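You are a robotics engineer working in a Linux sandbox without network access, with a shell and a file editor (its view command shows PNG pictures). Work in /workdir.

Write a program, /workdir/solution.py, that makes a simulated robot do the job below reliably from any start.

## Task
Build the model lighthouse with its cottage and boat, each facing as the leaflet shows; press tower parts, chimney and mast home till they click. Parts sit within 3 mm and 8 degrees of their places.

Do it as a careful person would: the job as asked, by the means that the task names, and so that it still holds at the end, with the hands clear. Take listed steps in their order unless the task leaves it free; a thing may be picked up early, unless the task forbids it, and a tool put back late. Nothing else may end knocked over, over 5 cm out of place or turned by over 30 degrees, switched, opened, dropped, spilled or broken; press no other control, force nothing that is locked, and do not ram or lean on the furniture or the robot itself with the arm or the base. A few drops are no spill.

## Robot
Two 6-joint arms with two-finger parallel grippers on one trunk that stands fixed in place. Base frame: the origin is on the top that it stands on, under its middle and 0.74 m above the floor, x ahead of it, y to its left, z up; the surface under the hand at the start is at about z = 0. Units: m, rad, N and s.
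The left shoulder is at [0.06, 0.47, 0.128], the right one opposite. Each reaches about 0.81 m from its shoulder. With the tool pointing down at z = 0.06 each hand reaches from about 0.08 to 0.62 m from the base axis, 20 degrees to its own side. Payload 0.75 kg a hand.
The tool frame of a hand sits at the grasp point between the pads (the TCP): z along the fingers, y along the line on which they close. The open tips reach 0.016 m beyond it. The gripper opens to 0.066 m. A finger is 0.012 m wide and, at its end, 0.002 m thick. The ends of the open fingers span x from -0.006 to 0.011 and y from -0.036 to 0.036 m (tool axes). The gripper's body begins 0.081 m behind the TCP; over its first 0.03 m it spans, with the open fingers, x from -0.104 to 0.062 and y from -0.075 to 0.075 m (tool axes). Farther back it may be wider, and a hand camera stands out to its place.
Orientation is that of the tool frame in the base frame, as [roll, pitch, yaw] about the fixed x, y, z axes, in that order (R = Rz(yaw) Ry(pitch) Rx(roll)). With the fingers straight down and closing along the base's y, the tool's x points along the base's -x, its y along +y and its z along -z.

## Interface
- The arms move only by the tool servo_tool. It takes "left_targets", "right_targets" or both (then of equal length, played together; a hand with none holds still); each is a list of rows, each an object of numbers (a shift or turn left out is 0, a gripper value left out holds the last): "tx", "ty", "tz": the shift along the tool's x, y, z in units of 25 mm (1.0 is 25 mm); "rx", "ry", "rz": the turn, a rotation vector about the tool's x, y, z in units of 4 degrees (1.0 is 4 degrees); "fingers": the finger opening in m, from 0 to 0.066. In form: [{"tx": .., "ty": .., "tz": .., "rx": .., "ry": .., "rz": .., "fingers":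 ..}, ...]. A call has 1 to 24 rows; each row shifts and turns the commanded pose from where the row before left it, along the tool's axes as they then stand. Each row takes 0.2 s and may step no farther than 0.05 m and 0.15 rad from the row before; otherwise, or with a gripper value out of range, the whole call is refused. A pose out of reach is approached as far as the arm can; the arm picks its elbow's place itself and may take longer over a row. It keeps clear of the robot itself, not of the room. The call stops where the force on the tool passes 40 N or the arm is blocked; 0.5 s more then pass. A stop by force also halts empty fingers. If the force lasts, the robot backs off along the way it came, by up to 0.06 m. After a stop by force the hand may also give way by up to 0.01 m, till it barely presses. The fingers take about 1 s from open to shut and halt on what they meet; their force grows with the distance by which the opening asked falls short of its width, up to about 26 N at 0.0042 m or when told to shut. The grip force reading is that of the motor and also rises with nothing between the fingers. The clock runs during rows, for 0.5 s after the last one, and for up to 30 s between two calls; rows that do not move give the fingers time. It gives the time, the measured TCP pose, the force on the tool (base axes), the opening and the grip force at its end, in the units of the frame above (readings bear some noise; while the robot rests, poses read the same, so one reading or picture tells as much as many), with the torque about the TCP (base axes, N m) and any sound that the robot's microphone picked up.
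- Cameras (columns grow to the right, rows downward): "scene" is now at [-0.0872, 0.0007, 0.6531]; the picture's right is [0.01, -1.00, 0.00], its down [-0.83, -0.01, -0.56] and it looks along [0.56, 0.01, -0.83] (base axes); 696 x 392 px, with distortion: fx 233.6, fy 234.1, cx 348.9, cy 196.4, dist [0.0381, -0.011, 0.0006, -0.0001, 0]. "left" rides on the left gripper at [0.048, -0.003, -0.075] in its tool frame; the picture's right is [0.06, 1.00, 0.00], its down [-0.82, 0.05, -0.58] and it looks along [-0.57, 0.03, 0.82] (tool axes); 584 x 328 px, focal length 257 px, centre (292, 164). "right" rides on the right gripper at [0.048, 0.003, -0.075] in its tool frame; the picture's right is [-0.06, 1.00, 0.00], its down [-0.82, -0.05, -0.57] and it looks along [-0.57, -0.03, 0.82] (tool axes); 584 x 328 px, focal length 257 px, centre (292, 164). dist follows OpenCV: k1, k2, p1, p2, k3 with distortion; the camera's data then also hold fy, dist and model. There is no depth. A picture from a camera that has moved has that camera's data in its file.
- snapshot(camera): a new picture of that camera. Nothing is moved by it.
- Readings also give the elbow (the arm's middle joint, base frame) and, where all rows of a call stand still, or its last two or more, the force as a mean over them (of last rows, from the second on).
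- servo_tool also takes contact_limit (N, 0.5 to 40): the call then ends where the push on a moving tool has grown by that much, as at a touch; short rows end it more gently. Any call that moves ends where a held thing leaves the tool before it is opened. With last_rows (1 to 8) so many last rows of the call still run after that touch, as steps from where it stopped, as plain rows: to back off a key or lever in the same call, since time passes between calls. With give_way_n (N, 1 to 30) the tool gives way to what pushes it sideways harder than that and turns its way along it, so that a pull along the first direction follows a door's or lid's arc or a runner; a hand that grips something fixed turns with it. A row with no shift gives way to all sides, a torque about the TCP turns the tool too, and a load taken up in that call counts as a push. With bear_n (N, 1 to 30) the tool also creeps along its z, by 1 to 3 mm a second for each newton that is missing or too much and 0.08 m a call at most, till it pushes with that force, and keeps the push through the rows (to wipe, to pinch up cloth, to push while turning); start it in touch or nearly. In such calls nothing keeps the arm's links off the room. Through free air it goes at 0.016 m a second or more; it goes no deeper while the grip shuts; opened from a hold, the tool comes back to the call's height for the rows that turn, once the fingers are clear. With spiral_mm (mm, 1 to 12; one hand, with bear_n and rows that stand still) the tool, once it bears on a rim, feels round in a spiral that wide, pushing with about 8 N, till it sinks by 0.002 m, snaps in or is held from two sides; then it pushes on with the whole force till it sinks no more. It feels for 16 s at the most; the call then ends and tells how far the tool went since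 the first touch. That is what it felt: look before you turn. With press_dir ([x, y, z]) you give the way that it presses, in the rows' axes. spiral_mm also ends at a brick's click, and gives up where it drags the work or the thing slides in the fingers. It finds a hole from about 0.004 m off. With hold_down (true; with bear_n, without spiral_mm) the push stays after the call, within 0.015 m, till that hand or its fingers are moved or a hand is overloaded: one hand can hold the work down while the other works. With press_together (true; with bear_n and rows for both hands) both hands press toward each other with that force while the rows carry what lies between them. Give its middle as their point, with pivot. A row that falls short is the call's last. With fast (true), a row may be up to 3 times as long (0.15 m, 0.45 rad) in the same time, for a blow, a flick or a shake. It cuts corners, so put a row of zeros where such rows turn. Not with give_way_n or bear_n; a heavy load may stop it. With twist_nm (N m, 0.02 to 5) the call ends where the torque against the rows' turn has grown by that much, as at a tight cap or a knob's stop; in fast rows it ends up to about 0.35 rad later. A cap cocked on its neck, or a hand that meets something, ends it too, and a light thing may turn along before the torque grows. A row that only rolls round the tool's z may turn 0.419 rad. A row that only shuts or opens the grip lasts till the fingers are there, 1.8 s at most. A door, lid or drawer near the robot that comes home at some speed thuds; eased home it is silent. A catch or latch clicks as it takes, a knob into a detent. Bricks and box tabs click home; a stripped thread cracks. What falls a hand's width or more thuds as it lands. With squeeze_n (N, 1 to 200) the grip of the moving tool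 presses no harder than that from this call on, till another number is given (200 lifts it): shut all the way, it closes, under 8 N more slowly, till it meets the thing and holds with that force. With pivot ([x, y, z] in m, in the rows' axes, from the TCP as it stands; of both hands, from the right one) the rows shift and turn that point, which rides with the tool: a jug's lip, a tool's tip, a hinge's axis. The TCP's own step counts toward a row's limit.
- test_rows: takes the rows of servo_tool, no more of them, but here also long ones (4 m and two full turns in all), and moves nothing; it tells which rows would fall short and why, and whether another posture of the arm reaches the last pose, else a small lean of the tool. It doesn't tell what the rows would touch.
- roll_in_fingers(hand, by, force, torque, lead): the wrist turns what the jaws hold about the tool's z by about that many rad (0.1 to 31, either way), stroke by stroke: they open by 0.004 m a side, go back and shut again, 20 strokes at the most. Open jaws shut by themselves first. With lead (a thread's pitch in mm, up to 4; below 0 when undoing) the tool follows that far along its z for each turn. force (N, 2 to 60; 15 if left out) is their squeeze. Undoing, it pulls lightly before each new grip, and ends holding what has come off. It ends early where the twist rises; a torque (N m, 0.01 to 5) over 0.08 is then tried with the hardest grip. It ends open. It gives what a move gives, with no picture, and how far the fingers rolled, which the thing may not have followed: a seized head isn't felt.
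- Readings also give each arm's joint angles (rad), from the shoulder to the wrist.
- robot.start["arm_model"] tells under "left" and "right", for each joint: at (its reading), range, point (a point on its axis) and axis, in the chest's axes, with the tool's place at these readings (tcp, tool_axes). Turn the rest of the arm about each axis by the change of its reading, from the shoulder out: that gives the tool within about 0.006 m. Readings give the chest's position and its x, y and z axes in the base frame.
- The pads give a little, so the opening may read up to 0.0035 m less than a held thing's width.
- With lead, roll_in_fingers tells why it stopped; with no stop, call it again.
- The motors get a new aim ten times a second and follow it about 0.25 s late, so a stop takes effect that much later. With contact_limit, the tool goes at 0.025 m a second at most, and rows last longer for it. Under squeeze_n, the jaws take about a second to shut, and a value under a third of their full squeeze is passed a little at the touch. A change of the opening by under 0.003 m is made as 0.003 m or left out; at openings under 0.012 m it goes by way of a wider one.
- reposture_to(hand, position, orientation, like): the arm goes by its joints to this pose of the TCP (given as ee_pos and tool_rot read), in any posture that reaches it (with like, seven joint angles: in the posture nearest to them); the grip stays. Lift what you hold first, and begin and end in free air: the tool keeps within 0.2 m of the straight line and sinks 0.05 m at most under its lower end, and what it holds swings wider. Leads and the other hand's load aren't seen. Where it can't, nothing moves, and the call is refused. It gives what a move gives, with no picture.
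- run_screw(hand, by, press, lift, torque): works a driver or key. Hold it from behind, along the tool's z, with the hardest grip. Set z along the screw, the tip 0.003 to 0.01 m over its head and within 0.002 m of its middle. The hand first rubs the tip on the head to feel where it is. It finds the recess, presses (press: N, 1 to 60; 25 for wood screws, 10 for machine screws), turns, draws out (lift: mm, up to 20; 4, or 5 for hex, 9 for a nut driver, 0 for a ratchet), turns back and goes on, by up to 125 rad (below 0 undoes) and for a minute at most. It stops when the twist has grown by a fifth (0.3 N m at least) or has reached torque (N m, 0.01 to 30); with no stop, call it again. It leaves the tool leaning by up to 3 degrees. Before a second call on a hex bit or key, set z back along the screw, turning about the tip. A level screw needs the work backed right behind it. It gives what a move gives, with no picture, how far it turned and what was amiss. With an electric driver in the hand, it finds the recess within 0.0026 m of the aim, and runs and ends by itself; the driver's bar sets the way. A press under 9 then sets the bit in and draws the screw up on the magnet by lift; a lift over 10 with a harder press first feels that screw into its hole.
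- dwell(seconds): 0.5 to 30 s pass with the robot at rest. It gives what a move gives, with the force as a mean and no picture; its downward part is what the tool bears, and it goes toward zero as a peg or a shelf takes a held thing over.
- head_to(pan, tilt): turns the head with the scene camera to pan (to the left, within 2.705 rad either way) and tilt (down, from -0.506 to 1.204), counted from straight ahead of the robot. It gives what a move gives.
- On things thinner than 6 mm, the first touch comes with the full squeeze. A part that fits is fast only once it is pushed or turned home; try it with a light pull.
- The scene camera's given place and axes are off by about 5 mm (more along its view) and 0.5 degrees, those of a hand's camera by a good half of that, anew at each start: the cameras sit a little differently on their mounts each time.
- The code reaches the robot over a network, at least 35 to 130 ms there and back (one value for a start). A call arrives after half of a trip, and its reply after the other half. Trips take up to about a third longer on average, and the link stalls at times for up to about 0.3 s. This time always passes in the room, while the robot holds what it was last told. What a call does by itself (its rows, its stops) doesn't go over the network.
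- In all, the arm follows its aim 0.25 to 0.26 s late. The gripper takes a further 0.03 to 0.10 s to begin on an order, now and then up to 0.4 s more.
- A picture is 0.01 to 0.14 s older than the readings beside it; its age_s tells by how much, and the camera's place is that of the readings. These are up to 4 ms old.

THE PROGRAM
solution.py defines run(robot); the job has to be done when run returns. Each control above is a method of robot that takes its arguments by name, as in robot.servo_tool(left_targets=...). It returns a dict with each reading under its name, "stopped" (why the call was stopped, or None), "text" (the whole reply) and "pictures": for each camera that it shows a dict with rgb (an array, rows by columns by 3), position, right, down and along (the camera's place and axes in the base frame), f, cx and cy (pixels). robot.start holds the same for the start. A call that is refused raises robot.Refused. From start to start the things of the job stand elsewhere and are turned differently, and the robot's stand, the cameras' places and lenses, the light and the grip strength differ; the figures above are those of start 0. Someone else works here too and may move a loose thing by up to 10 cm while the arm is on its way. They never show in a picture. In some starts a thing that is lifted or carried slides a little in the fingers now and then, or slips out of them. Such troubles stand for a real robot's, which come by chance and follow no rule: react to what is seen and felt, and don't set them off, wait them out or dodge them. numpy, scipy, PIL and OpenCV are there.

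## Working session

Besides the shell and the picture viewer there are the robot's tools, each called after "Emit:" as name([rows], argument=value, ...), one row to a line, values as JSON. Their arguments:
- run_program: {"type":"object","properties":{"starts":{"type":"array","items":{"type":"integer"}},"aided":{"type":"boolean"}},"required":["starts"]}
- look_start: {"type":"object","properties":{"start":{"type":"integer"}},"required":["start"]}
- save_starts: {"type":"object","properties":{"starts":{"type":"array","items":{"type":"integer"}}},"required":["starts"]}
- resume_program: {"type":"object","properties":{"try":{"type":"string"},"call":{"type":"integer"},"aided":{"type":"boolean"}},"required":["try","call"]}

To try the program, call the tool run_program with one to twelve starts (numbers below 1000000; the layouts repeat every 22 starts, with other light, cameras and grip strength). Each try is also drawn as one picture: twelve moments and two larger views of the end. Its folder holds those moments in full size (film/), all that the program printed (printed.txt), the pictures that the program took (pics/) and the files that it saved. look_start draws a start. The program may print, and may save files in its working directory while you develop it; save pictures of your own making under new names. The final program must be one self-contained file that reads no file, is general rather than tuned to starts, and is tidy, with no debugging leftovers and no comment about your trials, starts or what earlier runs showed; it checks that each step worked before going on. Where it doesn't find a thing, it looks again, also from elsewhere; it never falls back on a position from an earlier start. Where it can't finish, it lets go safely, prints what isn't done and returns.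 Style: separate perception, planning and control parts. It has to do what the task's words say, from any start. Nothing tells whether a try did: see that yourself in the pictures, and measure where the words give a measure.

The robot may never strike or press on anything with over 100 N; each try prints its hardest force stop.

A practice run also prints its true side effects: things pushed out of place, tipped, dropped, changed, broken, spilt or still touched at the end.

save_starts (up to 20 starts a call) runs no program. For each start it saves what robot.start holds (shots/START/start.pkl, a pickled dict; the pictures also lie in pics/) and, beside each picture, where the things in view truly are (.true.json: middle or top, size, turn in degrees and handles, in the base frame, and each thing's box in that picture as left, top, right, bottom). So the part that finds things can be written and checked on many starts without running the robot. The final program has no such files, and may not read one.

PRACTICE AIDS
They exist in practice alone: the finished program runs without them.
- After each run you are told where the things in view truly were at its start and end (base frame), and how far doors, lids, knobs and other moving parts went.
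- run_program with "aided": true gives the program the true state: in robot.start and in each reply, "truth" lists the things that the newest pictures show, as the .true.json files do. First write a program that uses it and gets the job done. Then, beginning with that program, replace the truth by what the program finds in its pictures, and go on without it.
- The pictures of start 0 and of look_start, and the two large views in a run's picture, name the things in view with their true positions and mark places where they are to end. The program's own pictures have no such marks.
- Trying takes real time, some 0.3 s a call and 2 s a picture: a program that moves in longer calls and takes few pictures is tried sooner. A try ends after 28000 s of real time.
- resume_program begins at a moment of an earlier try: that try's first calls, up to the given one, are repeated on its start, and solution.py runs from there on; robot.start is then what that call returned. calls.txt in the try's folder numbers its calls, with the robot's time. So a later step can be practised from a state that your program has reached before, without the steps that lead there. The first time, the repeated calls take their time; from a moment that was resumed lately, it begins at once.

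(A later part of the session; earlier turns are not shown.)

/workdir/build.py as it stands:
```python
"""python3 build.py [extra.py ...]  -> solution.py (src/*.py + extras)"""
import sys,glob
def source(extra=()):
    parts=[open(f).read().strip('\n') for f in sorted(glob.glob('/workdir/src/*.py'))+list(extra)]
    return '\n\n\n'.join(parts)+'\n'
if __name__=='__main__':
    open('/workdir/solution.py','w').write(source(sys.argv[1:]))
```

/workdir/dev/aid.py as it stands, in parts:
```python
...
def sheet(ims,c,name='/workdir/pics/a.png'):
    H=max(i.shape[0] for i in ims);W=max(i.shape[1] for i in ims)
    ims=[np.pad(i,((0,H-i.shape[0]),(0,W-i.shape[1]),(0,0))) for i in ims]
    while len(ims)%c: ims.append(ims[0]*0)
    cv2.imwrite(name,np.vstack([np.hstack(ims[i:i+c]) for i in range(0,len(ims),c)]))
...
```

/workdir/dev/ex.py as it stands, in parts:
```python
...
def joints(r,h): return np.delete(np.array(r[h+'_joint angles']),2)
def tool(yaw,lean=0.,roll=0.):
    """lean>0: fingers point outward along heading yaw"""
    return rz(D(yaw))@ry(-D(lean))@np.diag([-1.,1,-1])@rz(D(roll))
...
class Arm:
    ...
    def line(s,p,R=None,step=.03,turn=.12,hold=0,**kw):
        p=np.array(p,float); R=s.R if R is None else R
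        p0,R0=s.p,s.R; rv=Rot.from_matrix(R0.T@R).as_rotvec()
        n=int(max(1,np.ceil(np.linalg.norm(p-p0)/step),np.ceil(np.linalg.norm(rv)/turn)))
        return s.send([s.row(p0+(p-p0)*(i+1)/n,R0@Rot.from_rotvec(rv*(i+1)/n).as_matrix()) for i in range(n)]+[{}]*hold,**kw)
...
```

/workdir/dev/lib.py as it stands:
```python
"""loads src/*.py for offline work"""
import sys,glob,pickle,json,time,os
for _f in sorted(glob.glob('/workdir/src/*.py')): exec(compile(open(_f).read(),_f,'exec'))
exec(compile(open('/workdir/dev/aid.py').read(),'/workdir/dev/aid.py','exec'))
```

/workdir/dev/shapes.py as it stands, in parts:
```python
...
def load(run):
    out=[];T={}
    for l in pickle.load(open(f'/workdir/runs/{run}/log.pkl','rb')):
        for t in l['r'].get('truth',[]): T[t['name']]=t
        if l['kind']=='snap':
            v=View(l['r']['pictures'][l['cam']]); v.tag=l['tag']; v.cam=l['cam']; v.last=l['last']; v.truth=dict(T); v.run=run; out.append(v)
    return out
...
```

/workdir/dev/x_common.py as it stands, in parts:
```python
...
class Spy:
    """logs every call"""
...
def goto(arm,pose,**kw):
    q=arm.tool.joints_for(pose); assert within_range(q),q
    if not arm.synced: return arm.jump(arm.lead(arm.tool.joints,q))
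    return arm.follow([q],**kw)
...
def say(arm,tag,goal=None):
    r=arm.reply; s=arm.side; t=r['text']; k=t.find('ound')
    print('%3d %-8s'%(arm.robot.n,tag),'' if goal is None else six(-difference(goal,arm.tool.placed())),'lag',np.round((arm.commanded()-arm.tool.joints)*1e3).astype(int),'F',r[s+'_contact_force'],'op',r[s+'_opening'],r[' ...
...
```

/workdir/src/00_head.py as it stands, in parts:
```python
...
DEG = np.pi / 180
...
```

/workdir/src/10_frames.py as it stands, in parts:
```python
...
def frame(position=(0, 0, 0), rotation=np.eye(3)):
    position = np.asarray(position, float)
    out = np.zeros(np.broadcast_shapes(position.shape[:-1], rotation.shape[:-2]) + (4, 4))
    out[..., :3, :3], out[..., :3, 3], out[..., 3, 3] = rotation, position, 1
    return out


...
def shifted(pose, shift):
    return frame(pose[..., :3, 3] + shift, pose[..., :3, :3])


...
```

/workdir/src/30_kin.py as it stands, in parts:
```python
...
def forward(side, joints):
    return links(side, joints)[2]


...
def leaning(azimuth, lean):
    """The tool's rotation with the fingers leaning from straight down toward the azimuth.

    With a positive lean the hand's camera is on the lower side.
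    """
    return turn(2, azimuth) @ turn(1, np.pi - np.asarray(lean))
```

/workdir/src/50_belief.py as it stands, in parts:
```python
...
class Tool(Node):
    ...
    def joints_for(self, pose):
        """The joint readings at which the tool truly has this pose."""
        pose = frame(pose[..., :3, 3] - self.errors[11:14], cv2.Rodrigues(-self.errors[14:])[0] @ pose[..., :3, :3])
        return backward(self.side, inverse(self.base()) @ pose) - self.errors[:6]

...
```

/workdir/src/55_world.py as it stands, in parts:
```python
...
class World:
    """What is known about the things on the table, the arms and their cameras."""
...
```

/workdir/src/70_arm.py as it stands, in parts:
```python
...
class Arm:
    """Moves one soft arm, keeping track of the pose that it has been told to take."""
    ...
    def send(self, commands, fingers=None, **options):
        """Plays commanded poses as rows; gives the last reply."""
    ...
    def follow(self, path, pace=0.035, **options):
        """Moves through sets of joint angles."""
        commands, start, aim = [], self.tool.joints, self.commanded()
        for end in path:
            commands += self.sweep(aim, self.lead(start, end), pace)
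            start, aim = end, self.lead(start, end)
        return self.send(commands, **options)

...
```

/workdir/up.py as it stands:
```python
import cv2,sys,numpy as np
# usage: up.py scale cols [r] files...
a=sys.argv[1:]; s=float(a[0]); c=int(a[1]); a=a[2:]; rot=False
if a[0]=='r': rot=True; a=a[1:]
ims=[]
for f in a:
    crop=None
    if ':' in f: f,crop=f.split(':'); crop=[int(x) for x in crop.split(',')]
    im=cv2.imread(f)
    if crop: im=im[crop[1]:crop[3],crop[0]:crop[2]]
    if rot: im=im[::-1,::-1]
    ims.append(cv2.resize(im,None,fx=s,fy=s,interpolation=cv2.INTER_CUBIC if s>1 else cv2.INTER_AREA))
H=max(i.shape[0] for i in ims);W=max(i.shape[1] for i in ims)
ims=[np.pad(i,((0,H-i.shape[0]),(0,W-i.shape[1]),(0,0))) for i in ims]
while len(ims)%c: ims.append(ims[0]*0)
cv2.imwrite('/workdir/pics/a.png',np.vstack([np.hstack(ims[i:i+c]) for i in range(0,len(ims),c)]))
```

```bash
cd /workdir && cut -c1-230 runs/012_start0/printed.txt
```

```text
 16 down     [-1.0 -0.6 -0.3 | -0.2 0.3 -0.3] lag [ 2 -4 -3 -7  2  3] F [-1.7, -1.5, 1.5] op 0.066  
 17 shut     [-1.1 -0.5 -1.2 | -0.4 0.2 0.1] lag [ 1 -6 -4  0  5  4] F [1.1, 0.6, 3.9] op 0.0556  
 look held 18 {'foot': 0.82}
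   in hand [7.8 -0.0 20.8 | -63.3 -140.7 15.8]
 19 lift      lag [ -1 -33  -6   5  -9  -8] F [1.4, 1.0, -8.0] op 0.0556  
 20 lift      lag [  2 -24 -23  -2  13   7] F [2.3, 1.6, -6.4] op 0.0556  
 look lifted 21 {'foot': 0.76}
   in hand [7.9 0.1 20.9 | -63.9 -141.0 15.8]
   TRUE foot [0.439, -0.23, 0.122] 76.0 1 [0.097, 0.146]
 look above 23 {'island': 0.82, 'foot': 0.69}
 24 hover    [-3.8 -0.0 -9.7 | -0.3 0.9 0.1] lag [ -7  -6  -6   4  -2 -10] F [-0.4, 0.1, 3.8] op 0.0556  
 look hover 25 {'island': 0.81, 'foot': 0.79}
   TRUE foot [0.5, -0.076, 0.079] 90.0 1 [0.054, 0.103]
   TRUE island [0.52, -0.01, 0.02] 90.0 0 [0.0, 0.04]
   EST [ 0.498 -0.076  0.055] [ 0.502 -0.075  0.03 ]
 26 down     [1.5 -1.8 -0.6 | -0.6 -0.2 0.6] lag [-5 -8 -4 -2 -7 -2] F [0.7, 0.5, 2.5] op 0.0556  
 27 down     [-2.4 -0.8 -4.3 | -0.2 0.7 -0.5] lag [  1 -11   0   6 -10  -3] F [0.1, -0.2, 2.8] op 0.0556  
 28 down     [0.1 -0.1 0.1 | -0.1 -0.3 0.3] lag [ -3 -10  -1  -4  -8  -2] F [-1.8, -1.0, 2.9] op 0.0556  
 29 down     [-0.6 1.0 1.1 | 0.6 0.2 -0.3] lag [-4 -8 -3  0 -4  3] F [0.3, 0.4, 4.7] op 0.0556  
 30 down     [-0.3 -0.5 -1.1 | -0.1 -0.1 0.3] lag [-3 -7 -8 -6  0 -2] F [-2.0, -1.3, 2.9] op 0.0556  
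 31 push     [-0.1 -0.5 9.1 | -0.1 -0.2 0.2] lag [-3 -5 -7 -7 -1 -1] F [-0.7, 0.5, 5.9] op 0.0556  
 32 push     [-0.2 0.7 8.8 | 0.0 -0.3 0.4] lag [-5 -3 -4 -7 -4  0] F [0.9, 2.8, 9.3] op 0.0556  
 33 push     [0.2 0.9 8.6 | 0.2 -0.5 0.4] lag [-5  1 -3 -8 -3  3] F [-0.9, -0.3, 10.5] op 0.0556  
 34 push     [-0.1 0.5 3.0 | -0.0 -0.3 0.5] lag [ -4  -4  -4 -10  -2   6] F [-2.2, -0.4, 5.7] op 0.0556  
 35 push     [-0.2 0.6 2.5 | -0.0 -0.5 0.4] lag [-6 -1 -3 -5 -5  1] F [-2.1, -0.9, 10.1] op 0.0556  
 36 push     [-0.0 0.6 2.2 | 0.0 -0.6 0.5] lag [-5  3 -3 -8 -7  5] F [-4.1, -1.7, 12.1] op 0.0556  
 37 push     [-0.0 0.5 2.0 | 0.0 -0.5 0.4] lag [ -5   5   2  -8 -14   5] F [-7.7, -5.4, 13.7] op 0.0556  
 38 push     [0.4 0.9 0.4 | 0.1 -0.8 0.4] lag [ -6   6   1  -5 -11   4] F [-4.7, -2.1, 15.9] op 0.0556  
 39 push     [0.5 1.0 0.2 | 0.2 -0.9 0.4] lag [ -6  10   2  -5 -13   4] F [-5.0, -3.5, 16.1] op 0.0556  
 40 push     [0.5 1.3 -0.2 | 0.4 -1.2 0.5] lag [ -6  14   0  -6 -10   6] F [-4.5, -2.2, 17.6] op 0.0556  
 41 push     [0.7 1.5 -0.6 | 0.5 -1.4 0.4] lag [-7 18  0 -4 -9  4] F [-7.0, -5.3, 19.7] op 0.0556  
 42 push     [2.2 2.6 -3.0 | 0.6 -1.6 0.6] lag [-6 14  5 -6 -5 10] F [-6.6, -5.8, 17.5] op 0.0558  
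 43 push     [1.7 2.5 -4.2 | 0.8 -1.6 0.3] lag [-6 17  3 -7 -5  4] F [-6.4, -4.4, 20.3] op 0.0556  
 44 push     [1.7 2.5 -4.2 | 0.8 -1.6 0.3] lag [ -6  20   7  -8 -12   5] F [-8.4, -6.7, 22.7] op 0.0556  
 45 push     [1.9 2.5 -4.2 | 0.9 -1.6 0.3] lag [ -6  24   8 -10 -15   8] F [-10.2, -8.3, 25.6] op 0.0556  
 46 push     [1.9 2.5 -4.3 | 1.1 -1.8 0.1] lag [ -7  29   6  -7 -13   2] F [-11.7, -8.8, 27.5] op 0.0556  
 look in 47 {'island': 0.74}
   TRUE foot [0.502, -0.076, 0.054] 89.0 0 [0.03, 0.078]
   TRUE island [0.52, -0.01, 0.02] 90.0 0 [0.0, 0.04]
 48 open     [5.7 0.7 -4.2 | 1.2 -2.5 0.0] lag [ 1 29  4 -8 -1 12] F [-5.8, -5.0, 24.1] op 0.0656  
 look after 50 {'island': 0.88, 'foot': 0.62}
   TRUE foot [0.502, -0.076, 0.054] 89.0 0 [0.03, 0.078]
   TRUE island [0.52, -0.01, 0.02] 90.0 0 [0.0, 0.04]
 57 down     [-0.2 -0.1 0.8 | -0.1 0.1 0.1] lag [ -3  -9   4  10 -11  -7] F [-0.5, 1.6, 4.1] op 0.0656  
 58 shut     [0.4 -0.6 0.5 | 0.2 -0.2 -0.0] lag [ 0 -9  0 -1 -1  2] F [-1.2, 0.2, 1.5] op 0.0498  
 look held 59 {'wide red ring': 0.8}
   in hand [9.8 -0.1 19.4 | -98.3 -119.3 26.4]
 60 lift      lag [  2 -33 -13  -7   2  10] F [1.5, 0.9, -7.5] op 0.0498  
 61 lift      lag [  2 -28 -15   0  -2   1] F [2.6, 0.0, -7.3] op 0.0498  
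 look lifted 62 {'wide red ring': 0.8}
   in hand [9.6 -0.2 19.5 | -98.1 -120.0 25.6]
   TRUE wide red ring [0.535, -0.383, 0.152] 91.0 0 [0.13, 0.175]
 look above 64 {'island': 0.78, 'wide red ring': 0.76, 'foot': 0.5}
 65 hover    [0.7 -2.2 -1.3 | -0.3 0.3 0.1] lag [  8 -12   8 -13 -15  17] F [1.5, 0.8, 3.7] op 0.0492  
 look hover 66 {'island': 0.85, 'wide red ring': 0.78, 'foot': 0.61}
   TRUE wide red ring [0.506, -0.077, 0.119] 119.0 3 [0.096, 0.143]
   TRUE foot [0.502, -0.076, 0.054] 89.0 0 [0.03, 0.078]
   EST [ 0.506 -0.076  0.098] [ 0.504 -0.074  0.065]
 67 down     [-0.7 0.5 -0.4 | 0.0 0.1 0.3] lag [  7 -13   7   3 -12  -1] F [0.3, 0.4, 4.2] op 0.0492  
 68 down     [0.3 -0.2 0.6 | -0.1 -0.2 0.1] lag [  7 -12   6  -3 -10   8] F [0.6, 1.2, 3.3] op 0.0492  
 69 down     [-1.6 -0.1 -1.3 | 0.2 0.2 -0.1] lag [ 6 -9 -2  4 -6  4] F [0.7, 1.3, 3.3] op 0.0492  
 70 down     [-2.3 0.9 0.6 | -0.3 0.0 0.7] lag [  3  -7 -11 -11 -10   5] F [-11.0, -9.2, 0.3] op 0.0492  
 71 down     [-0.8 1.0 -0.7 | -0.2 -0.1 0.2] lag [ -6  -8   7  -8 -11   7] F [-3.6, -2.3, 4.9] op 0.0492  
 72 push     [-0.4 1.2 9.9 | 0.1 -0.3 0.3] lag [ -5  -5   5 -10  -7  10] F [-1.3, 0.6, 11.9] op 0.0492  
 73 push     [-0.5 1.3 9.8 | 0.1 -0.3 0.2] lag [ -6  -2   8  -9 -13   9] F [0.1, 0.9, 12.7] op 0.0492  
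 74 push     [-0.6 1.1 9.9 | 0.4 -0.7 0.2] lag [-6  5  3 -9 -5  9] F [2.2, 4.3, 12.4] op 0.0492  
 75 push     [-0.5 1.1 9.9 | 0.4 -0.7 0.2] lag [ -5   7   7 -11 -12  11] F [-3.9, -2.1, 14.2] op 0.0492  
 76 push     [-0.2 1.3 9.4 | 0.6 -0.9 -0.0] lag [ -6  10   7  -8 -11   7] F [-3.4, -2.0, 15.6] op 0.0492  
 77 push     [-0.2 1.3 9.4 | 0.7 -1.2 -0.0] lag [-7 15  6 -6 -9  6] F [-3.4, -2.1, 15.1] op 0.0492  
 78 push     [0.2 2.0 8.7 | 0.8 -1.2 -0.0] lag [ -7  16  11  -7 -13   6] F [-5.2, -2.9, 17.7] op 0.0492  
 79 push     [0.6 2.2 8.2 | 1.0 -1.4 -0.1] lag [ -7  18  11  -6 -11   5] F [-3.9, -2.3, 19.2] op 0.0492  
 80 push     [1.1 2.5 7.4 | 1.1 -1.6 -0.1] lag [ -7  19  14  -6 -12   5] F [-6.8, -4.0, 19.9] op 0.0494  
 81 push     [1.4 2.6 6.8 | 1.2 -1.7 -0.1] lag [ -7  21  17  -7 -14   6] F [-7.5, -7.3, 19.5] op 0.0494  
 82 push     [1.7 3.2 6.2 | 1.3 -1.9 -0.2] lag [ -8  23  18  -5 -12   4] F [-5.7, -4.1, 20.4] op 0.0494  
 83 push     [2.4 3.5 5.0 | 1.6 -2.3 -0.2] lag [-8 26 15 -4 -4  3] F [-4.3, -2.2, 21.2] op 0.0496  
 84 push     [2.6 3.6 4.8 | 1.7 -2.2 -0.3] lag [-7 27 20 -5 -9  3] F [-4.8, -4.2, 21.9] op 0.0496  
 85 push     [3.2 4.5 2.6 | 2.0 -2.4 -0.5] lag [-8 26 21 -2 -4 -4] F [-4.0, -1.4, 19.1] op 0.0496  
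 86 push     [3.6 4.6 2.1 | 2.1 -2.5 -0.6] lag [-8 28 23 -3 -5 -4] F [-1.8, -1.0, 22.3] op 0.0496  
 87 push     [3.9 4.8 1.1 | 2.3 -2.8 -0.8] lag [ -9  31  22   2  -1 -10] F [-1.6, -1.2, 22.4] op 0.0496  
 look in 88 {'island': 0.86}
   TRUE wide red ring [0.507, -0.071, 0.096] 119.0 14 [0.066, 0.125]
   TRUE island [0.52, -0.01, 0.02] 90.0 0 [0.0, 0.04]
 89 open     [-0.6 -3.7 -31.5 | -0.3 -0.3 -0.8] lag [-2 -6 -7 -2  2 -1] F [0.7, 1.2, 3.3] op 0.0656  
 look after 91 {'island': 0.79}
   TRUE wide red ring [0.503, -0.076, 0.091] 120.0 0 [0.069, 0.113]
   TRUE island [0.52, -0.01, 0.02] 90.0 0 [0.0, 0.04]
 98 down     [-0.2 -0.7 1.7 | 0.2 0.2 -0.5] lag [ -1  -6   3   8 -16  -4] F [1.2, 0.3, 4.7] op 0.0656  
 99 shut     [-1.1 -0.2 -1.9 | 0.5 0.3 -0.7] lag [-1 -9 -5  4 -5 -6] F [2.2, 1.1, 2.9] op 0.0456  
 look held 100 {'wide white ring': 0.86}
   in hand [8.3 -0.1 17.3 | -85.6 -125.1 23.7]
101 lift      lag [ -1 -36 -18  -4  -3  -1] F [9.8, 5.1, -6.8] op 0.0456  
102 lift      lag [  3 -25 -38   0  12  -4] F [3.5, 1.1, -6.1] op 0.0456  
 look lifted 103 {'wide white ring': 0.69}
   in hand [8.3 -0.1 17.2 | -85.7 -125.9 23.2]
   TRUE wide white ring [0.622, -0.224, 0.147] 91.0 1 [0.125, 0.17]
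 look above 105 {'island': 0.78, 'wide white ring': 0.68, 'wide red ring': 0.16}
106 hover    [-0.6 2.9 2.0 | 0.8 -0.1 0.1] lag [-6  5  8  0  0 -7] F [-2.7, -1.2, 11.7] op 0.0452  
 look hover 107 {'island': 0.8, 'wide white ring': 0.68, 'wide red ring': 0.16}
   TRUE wide white ring [0.502, -0.076, 0.126] 113.0 2 [0.103, 0.149]
   TRUE wide red ring [0.503, -0.076, 0.091] 122.0 0 [0.069, 0.113]
   EST [ 0.502 -0.075  0.105] [ 0.502 -0.078  0.067]
108 down     [-0.3 2.9 8.2 | 0.9 -0.5 -0.3] lag [-11  15  14  -6   1  -4] F [-2.7, 0.9, 18.8] op 0.0452  
109 down     [-0.4 3.0 13.8 | 1.3 -1.0 -0.3] lag [-16  35  17  -2   6 -21] F [-3.0, 0.7, 27.1] op 0.0452  
110 down     [0.0 2.8 17.5 | 1.7 -0.9 -0.2] lag [-17  60  23  -4   5 -22] F [-11.3, -7.4, 31.9] op 0.0452  
111 down     [0.2 3.2 20.2 | 1.8 -0.9 -0.3] lag [0 0 0 0 0 0] F [-0.6, -0.9, 3.0] op 0.0452 stopped in row 2 (right hand): the force on the tool passed its limit at 48 N (the readings are from after the stop); the commanded pose i
112 down     [0.0 3.0 22.3 | 2.1 -1.2 -0.3] lag [ -5  34   5  -8   1 -14] F [-5.7, -4.8, 14.9] op 0.0452  
113 push     [0.1 3.0 33.3 | 2.1 -1.2 -0.3] lag [ -5  36  10 -10  -6 -12] F [-6.7, -3.9, 17.5] op 0.0452  
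114 push     [0.1 3.0 33.3 | 2.1 -1.2 -0.3] lag [ -4  39  14 -16 -13  -5] F [-8.1, -6.8, 19.0] op 0.0452  
115 push     [0.6 3.4 33.2 | 2.2 -1.4 -0.4] lag [ -5  41  19 -12 -16  -9] F [-10.9, -9.7, 21.4] op 0.0452  
116 push     [1.4 3.6 32.9 | 2.6 -1.7 -0.4] lag [ -4  44  17 -15  -9  -8] F [-10.9, -10.1, 23.7] op 0.0452  
117 push     [1.7 3.7 32.9 | 2.7 -1.8 -0.6] lag [ -4  47  20 -13 -12 -11] F [-11.0, -9.9, 26.8] op 0.0452  
118 push     [1.8 3.7 32.9 | 2.9 -2.0 -0.6] lag [ -4  52  18 -13  -9 -12] F [-9.6, -6.8, 26.9] op 0.0452  
119 push     [2.1 3.8 32.9 | 3.1 -2.2 -0.7] lag [ -4  55  19 -13  -8 -12] F [-12.7, -11.2, 28.5] op 0.0452  
120 push     [2.8 4.3 32.9 | 3.4 -2.5 -0.7] lag [ -4  58  20 -13  -5 -12] F [-13.2, -12.5, 30.5] op 0.0452  
121 push     [3.1 4.4 32.8 | 3.5 -2.7 -0.8] lag [ -4  60  23 -14  -7 -11] F [-12.0, -11.0, 32.8] op 0.0452  
122 push     [3.2 4.4 32.7 | 3.7 -2.8 -0.9] lag [ -5  64  24 -11  -8 -16] F [-13.2, -11.3, 35.1] op 0.0452  
123 push     [3.6 5.0 32.9 | 3.9 -3.0 -1.0] lag [0 0 0 0 0 0] F [-1.8, -1.5, 0.6] op 0.0452 stopped in row 2 (right hand): the force on the tool passed its limit at 48 N (the readings are from after the stop); the commanded pose i
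124 push     [3.6 5.0 32.9 | 3.9 -3.0 -1.0] lag [ 0  3  4 -1 -7  2] F [-2.1, -1.8, 2.8] op 0.0452  
125 push     [3.7 4.9 33.0 | 4.0 -3.0 -1.0] lag [  0   6   7  -3 -11   3] F [-1.1, 0.2, 2.7] op 0.0452  
126 push     [3.6 4.9 33.0 | 4.2 -3.2 -1.0] lag [  0  10   7  -2 -11   2] F [1.6, 1.7, 8.7] op 0.0452  
127 push     [3.7 4.9 33.0 | 4.3 -3.3 -1.1] lag [  0  14   8  -1 -13   0] F [0.2, 0.6, 11.0] op 0.0452  
128 push     [3.6 4.8 33.0 | 4.4 -3.5 -1.2] lag [  0  18   9  -1 -15   0] F [-2.6, -0.8, 11.7] op 0.0452  
 look in 129 {'island': 0.77}
   TRUE wide white ring [0.507, -0.074, 0.124] 114.0 0 [0.102, 0.146]
   TRUE island [0.524, -0.008, 0.02] 91.0 0 [0.0, 0.04]
130 open     [3.4 3.7 28.0 | 4.3 -3.2 -1.3] lag [ 2 12  4 -1 -6  0] F [-0.9, -0.2, 4.2] op 0.066  
 look after 132 {}
   TRUE wide white ring [0.506, -0.074, 0.124] 114.0 0 [0.102, 0.146]
   TRUE island [0.524, -0.008, 0.02] 91.0 0 [0.0, 0.04]
```

```bash
cd /workdir && python3 - <<'E'
import pickle
s,log=pickle.load(open('/workdir/runs/012_start0/log.pkl','rb'))
base=set(log[30][2].keys())
for i,(n,kw,r) in enumerate(log):
    if n!='servo_tool': continue
    ex=[l for l in r['text'].split('\n') if not l.startswith(('left','right','time','chest','head'))]
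    if ex or set(r)-base-{'left_mean force','right_mean force'}: print(i+1,ex,set(r)-base)
E
python3 up.py 1 2 runs/012_start0/v025.png runs/012_start0/v066.png runs/012_start0/v088.png runs/012_start0/v129.png
```

```text
43 ['heard: snap'] {'heard'}
108 ['heard: snap, snap'] {'heard'}
111 ['stops so far: 1, the hardest at 48 N', 'stopped in row 2 (right hand): the force on the tool passed its limit at 48 N (the readings are from after the stop); the commanded pose is now the measured one'] {'stops so far', 'stopped in row 2 (right hand)'}
112 ['stops so far: 1, the hardest at 48 N'] {'stops so far'}
113 ['stops so far: 1, the hardest at 48 N'] {'stops so far'}
114 ['stops so far: 1, the hardest at 48 N'] {'stops so far'}
115 ['stops so far: 1, the hardest at 48 N'] {'stops so far'}
116 ['stops so far: 1, the hardest at 48 N'] {'stops so far'}
117 ['stops so far: 1, the hardest at 48 N'] {'stops so far'}
118 ['stops so far: 1, the hardest at 48 N'] {'stops so far'}
119 ['stops so far: 1, the hardest at 48 N'] {'stops so far'}
120 ['stops so far: 1, the hardest at 48 N'] {'stops so far'}
121 ['stops so far: 1, the hardest at 48 N'] {'stops so far'}
122 ['stops so far: 1, the hardest at 48 N'] {'stops so far'}
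123 ['stops so far: 2, the hardest at 48 N', 'stopped in row 2 (right hand): the force on the tool passed its limit at 48 N (the readings are from after the stop); the commanded pose is now the measured one'] {'stops so far', 'stopped in row 2 (right hand)'}
124 ['stops so far: 2, the hardest at 48 N'] {'stops so far'}
125 ['stops so far: 2, the hardest at 48 N'] {'stops so far'}
126 ['stops so far: 2, the hardest at 48 N'] {'stops so far'}
127 ['stops so far: 2, the hardest at 48 N'] {'stops so far'}
128 ['stops so far: 2, the hardest at 48 N'] {'stops so far'}
130 ['stops so far: 2, the hardest at 48 N'] {'left_mean force', 'right_mean force', 'stops so far'}
```

View /workdir/pics/a.png

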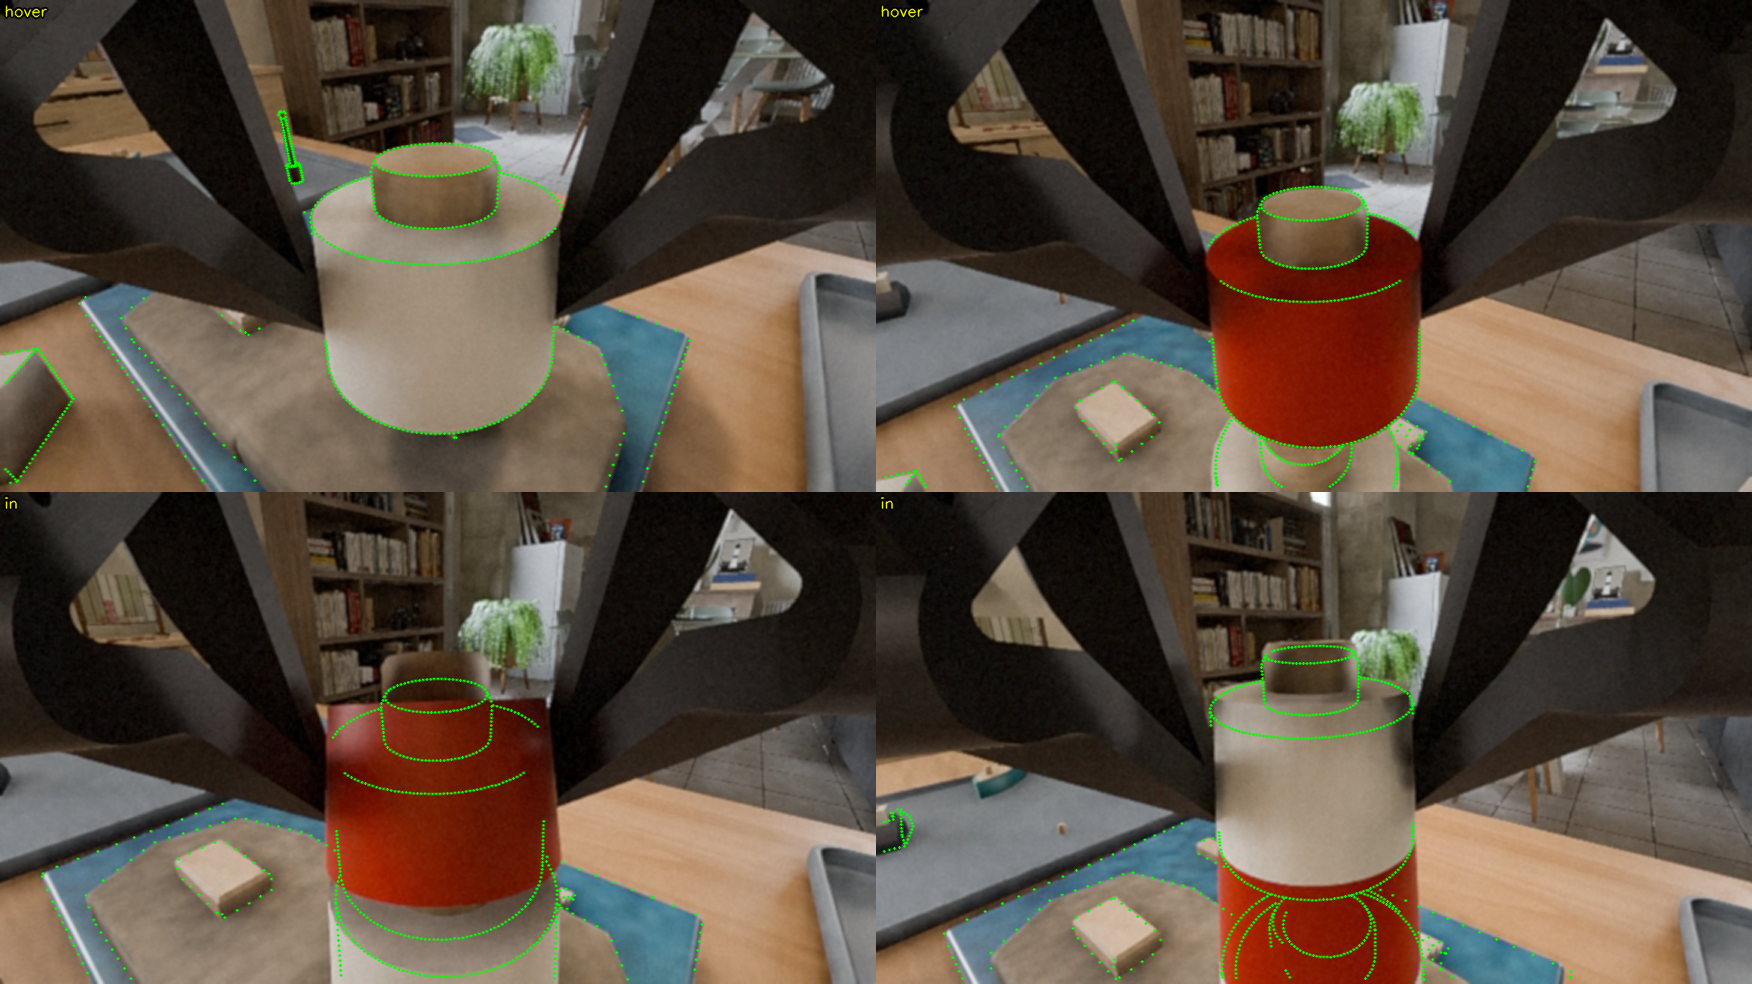

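```bash
cd /workdir && sed -i "s/r=arm.reply; s=arm.side; t=r\['text'\]; k=t.find('ound')/r=arm.reply; s=arm.side/; s/,r\['stopped'\] or '',t\[max(k-10,0):k+90\].replace('\\\\n',' ') if k>=0 else '')/,(r['stopped'] or '')[:70],r.get('heard',''))/" dev/x_common.py && grep -n "def say" -A3 dev/x_common.py && cat > dev/x2.py <<'E'
def run(robot):
    robot=Spy(robot); w=World(robot.start); L,R=Arm(robot,w,'left'),Arm(robot,w,'right')
    goto(L,frame([.36,.36,.3],leaning(-30*DEG,30*DEG)))
    P=frame([.5,-.08,.14],leaning(42*DEG,32*DEG)); goto(R,shifted(P,[0,0,.06])); goto(R,P)
    out=[]
    for j,d,n in ((0,.001,14),(1,.0025,24),(2,.002,22),(3,.003,16),(4,.002,16)):
        q0=R.tool.joints_for(P); R.follow([q0-.03*np.eye(6)[j]*(-1 if j==1 else 1)]); R.follow([q0],pace=.01)
        c=R.tool.joints+np.array([0,-.016,-.005,0,-.002,0]); R.send([forward('right',c)]*2)
        for s in [1]*n+[-1]*(2*n)+[1]*n:
            c=c+s*d*np.eye(6)[j]; r=R.send([forward('right',c)]); out.append((j,c,R.tool.joints.copy(),np.r_[r['right_contact_force'],r['right_wrist_torque']]))
    pickle.dump(out,open('out.pkl','wb'))
E
python3 build.py dev/x_common.py dev/x2.py; python3 -c "import matplotlib; print(matplotlib.__version__)"
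```

```text
33:def say(arm,tag,goal=None):
34-    r=arm.reply; s=arm.side
35-    print('%3d %-8s'%(arm.robot.n,tag),'' if goal is None else six(-difference(goal,arm.tool.placed())),'lag',np.round((arm.commanded()-arm.tool.joints)*1e3).astype(int),'F',r[s+'_contact_force'],'op',r[s+'_opening'],(r['stopped'] or '')[:70],r.get('heard',''))
36-def settle(arm,goal,tol=(.7,.7,1.5),n=5,tag='settle'):Traceback (most recent call last):
  File "<string>", line 1, in <module>
    import matplotlib; print(matplotlib.__version__)
    ^^^^^^^^^^^^^^^^^
ModuleNotFoundError: No module named 'matplotlib'
```

Emit:
run_program(starts=[0,3])

```text
start 0: the program ran to its end; ended at 309 s after 386 calls; force stops 0; side effects: none; picture: runs/013_start0/film.png
truly, at the start (base frame, m): model island middle [0.52, -0.01, 0.02], turned 90.0 degrees; model beacon middle [0.637, -0.3, 0.02], turned 91.0 degrees; model cottage middle [0.396, 0.059, 0.018], turned -36.0 degrees; cottage roof middle [0.422, 0.295, 0.023], turned -12.0 degrees; model fishing boat middle [0.528, 0.366, 0.018], turned -128.0 degrees; wheelhouse middle [0.603, 0.241, 0.014], turned -98.0 degrees; tower foot middle [0.441, -0.23, 0.028], turned 76.0 degrees; wide red tower ring middle [0.538, -0.384, 0.026], turned 91.0 degrees; wide white tower ring middle [0.631, -0.223, 0.026], turned 91.0 degrees; narrow red tower ring middle [0.532, -0.299, 0.026], turned 91.0 degrees; narrow white tower ring middle [0.638, -0.378, 0.026], turned 91.0 degrees; tower gallery middle [0.438, -0.385, 0.015], turned 91.0 degrees; lantern glass middle [0.437, -0.305, 0.023], turned 91.0 degrees; lantern dome middle [0.536, -0.219, 0.024], turned 91.0 degrees; model chimney middle [0.684, 0.086, 0.007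], turned -141.0 degrees; model mast middle [0.627, 0.204, 0.036], turned 89.0 degrees
truly, at the end (base frame, m): model island middle [0.52, -0.01, 0.02], turned 90.0 degrees; model beacon middle [0.637, -0.3, 0.02], turned 91.0 degrees; model cottage middle [0.396, 0.059, 0.018], turned -36.0 degrees; cottage roof middle [0.422, 0.295, 0.023], turned -12.0 degrees; model fishing boat middle [0.528, 0.366, 0.018], turned -128.0 degrees; wheelhouse middle [0.603, 0.241, 0.014], turned -98.0 degrees; tower foot middle [0.441, -0.23, 0.028], turned 76.0 degrees; wide red tower ring middle [0.538, -0.384, 0.026], turned 91.0 degrees; wide white tower ring middle [0.631, -0.223, 0.026], turned 91.0 degrees; narrow red tower ring middle [0.532, -0.299, 0.026], turned 91.0 degrees; narrow white tower ring middle [0.638, -0.378, 0.026], turned 91.0 degrees; tower gallery middle [0.438, -0.385, 0.015], turned 91.0 degrees; lantern glass middle [0.437, -0.305, 0.023], turned 91.0 degrees; lantern dome middle [0.536, -0.219, 0.024], turned 91.0 degrees; model chimney middle [0.684, 0.086, 0.007], turned -141.0 degrees; model mast middle [0.627, 0.204, 0.036], turned 89.0 degrees

start 3: the program ran to its end; ended at 304 s after 386 calls; force stops 0; side effects: none; picture: runs/013_start3/film.png
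truly, at the start (base frame, m): model island middle [0.517, -0.013, 0.02], turned 86.0 degrees; model beacon middle [0.638, -0.317, 0.02], turned 88.0 degrees; model cottage middle [0.394, 0.067, 0.018], turned -92.0 degrees; cottage roof middle [0.468, 0.298, 0.023], turned 129.0 degrees; model fishing boat middle [0.548, 0.359, 0.018], turned -2.0 degrees; wheelhouse middle [0.656, 0.313, 0.014], turned -127.0 degrees; tower foot middle [0.446, -0.238, 0.028], turned 73.0 degrees; wide red tower ring middle [0.535, -0.396, 0.026], turned 88.0 degrees; wide white tower ring middle [0.636, -0.239, 0.026], turned 88.0 degrees; narrow red tower ring middle [0.533, -0.311, 0.026], turned 88.0 degrees; narrow white tower ring middle [0.636, -0.395, 0.026], turned 88.0 degrees; tower gallery middle [0.435, -0.393, 0.015], turned 88.0 degrees; lantern glass middle [0.438, -0.313, 0.023], turned 88.0 degrees; lantern dome middle [0.541, -0.231, 0.024], turned 88.0 degrees; model chimney middle [0.431, 0.216, 0.011], turned 116.0 degrees; model mast middle [0.639, 0.215, 0.036], turned 89.0 degrees
truly, at the end (base frame, m): model island middle [0.517, -0.013, 0.02], turned 86.0 degrees; model beacon middle [0.638, -0.317, 0.02], turned 88.0 degrees; model cottage middle [0.394, 0.067, 0.018], turned -92.0 degrees; cottage roof middle [0.468, 0.298, 0.023], turned 129.0 degrees; model fishing boat middle [0.548, 0.359, 0.018], turned -2.0 degrees; wheelhouse middle [0.656, 0.313, 0.014], turned -127.0 degrees; tower foot middle [0.446, -0.238, 0.028], turned 73.0 degrees; wide red tower ring middle [0.535, -0.396, 0.026], turned 88.0 degrees; wide white tower ring middle [0.636, -0.239, 0.026], turned 88.0 degrees; narrow red tower ring middle [0.533, -0.311, 0.026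], turned 88.0 degrees; narrow white tower ring middle [0.636, -0.395, 0.026], turned 88.0 degrees; tower gallery middle [0.435, -0.393, 0.015], turned 88.0 degrees; lantern glass middle [0.438, -0.313, 0.023], turned 88.0 degrees; lantern dome middle [0.541, -0.231, 0.024], turned 88.0 degrees; model chimney middle [0.431, 0.216, 0.011], turned 116.0 degrees; model mast middle [0.639, 0.215, 0.036], turned 89.0 degrees
```

```bash
cd /workdir && cat > dev/plot.py <<'E'
import numpy as np,cv2
COL=[(200,0,0),(0,0,220),(0,150,0),(0,140,220),(180,0,180),(120,120,0),(0,0,0)]
def plot(series,title='',W=440,H=330):
    im=np.full((H,W,3),255,'u1'); X=np.concatenate([np.ravel(s[0]) for s in series]); Y=np.concatenate([np.ravel(s[1]) for s in series])
    x0,x1,y0,y1=X.min(),X.max(),Y.min(),Y.max(); x1+=1e-9; y1+=1e-9
    P=lambda x,y:(int(40+(x-x0)/(x1-x0)*(W-50)),int(H-20-(y-y0)/(y1-y0)*(H-40)))
    def ticks(a,b):
        s=10**np.floor(np.log10((b-a)/4)); s*=5 if (b-a)/s>20 else 2 if (b-a)/s>10 else 1; return np.arange(np.ceil(a/s),b/s)*s
    for x in ticks(x0,x1): cv2.line(im,P(x,y0),P(x,y1),(225,)*3); cv2.putText(im,'%g'%round(x,3),(P(x,y0)[0]-8,H-5),0,.35,(0,0,0))
    for y in ticks(y0,y1): cv2.line(im,P(x0,y),P(x1,y),(225,)*3); cv2.putText(im,'%g'%round(y,3),(2,P(x0,y)[1]+3),0,.35,(0,0,0))
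    for k,s in enumerate(series):
        p=[P(x,y) for x,y in zip(s[0],s[1])]
        if len(s)<3: cv2.polylines(im,[np.array(p)],False,COL[k%7],1,cv2.LINE_AA)
        for q in p: cv2.circle(im,q,1,COL[k%7],-1)
    cv2.putText(im,title,(45,13),0,.45,(0,0,0)); return im
E
cd dev; python3 - <<'E'
from lib import *; from plot import plot
ims=[]
for s in (0,3):
    out=pickle.load(open(f'../runs/013_start{s}/out.pkl','rb'))
    for j in (0,1,2,4):
        c=np.array([o[1] for o in out if o[0]==j])*1e3; q=np.array([o[2] for o in out if o[0]==j])*1e3; n=np.arange(len(c))
        ims.append(plot([(n,q[:,k]-q[0,k]) for k in range(6)]+[(n,c[:,j]-q[0,j])],f's{s} joint {j}',H=400))
sheet(ims,4)
E
```

```text
(no output)
```

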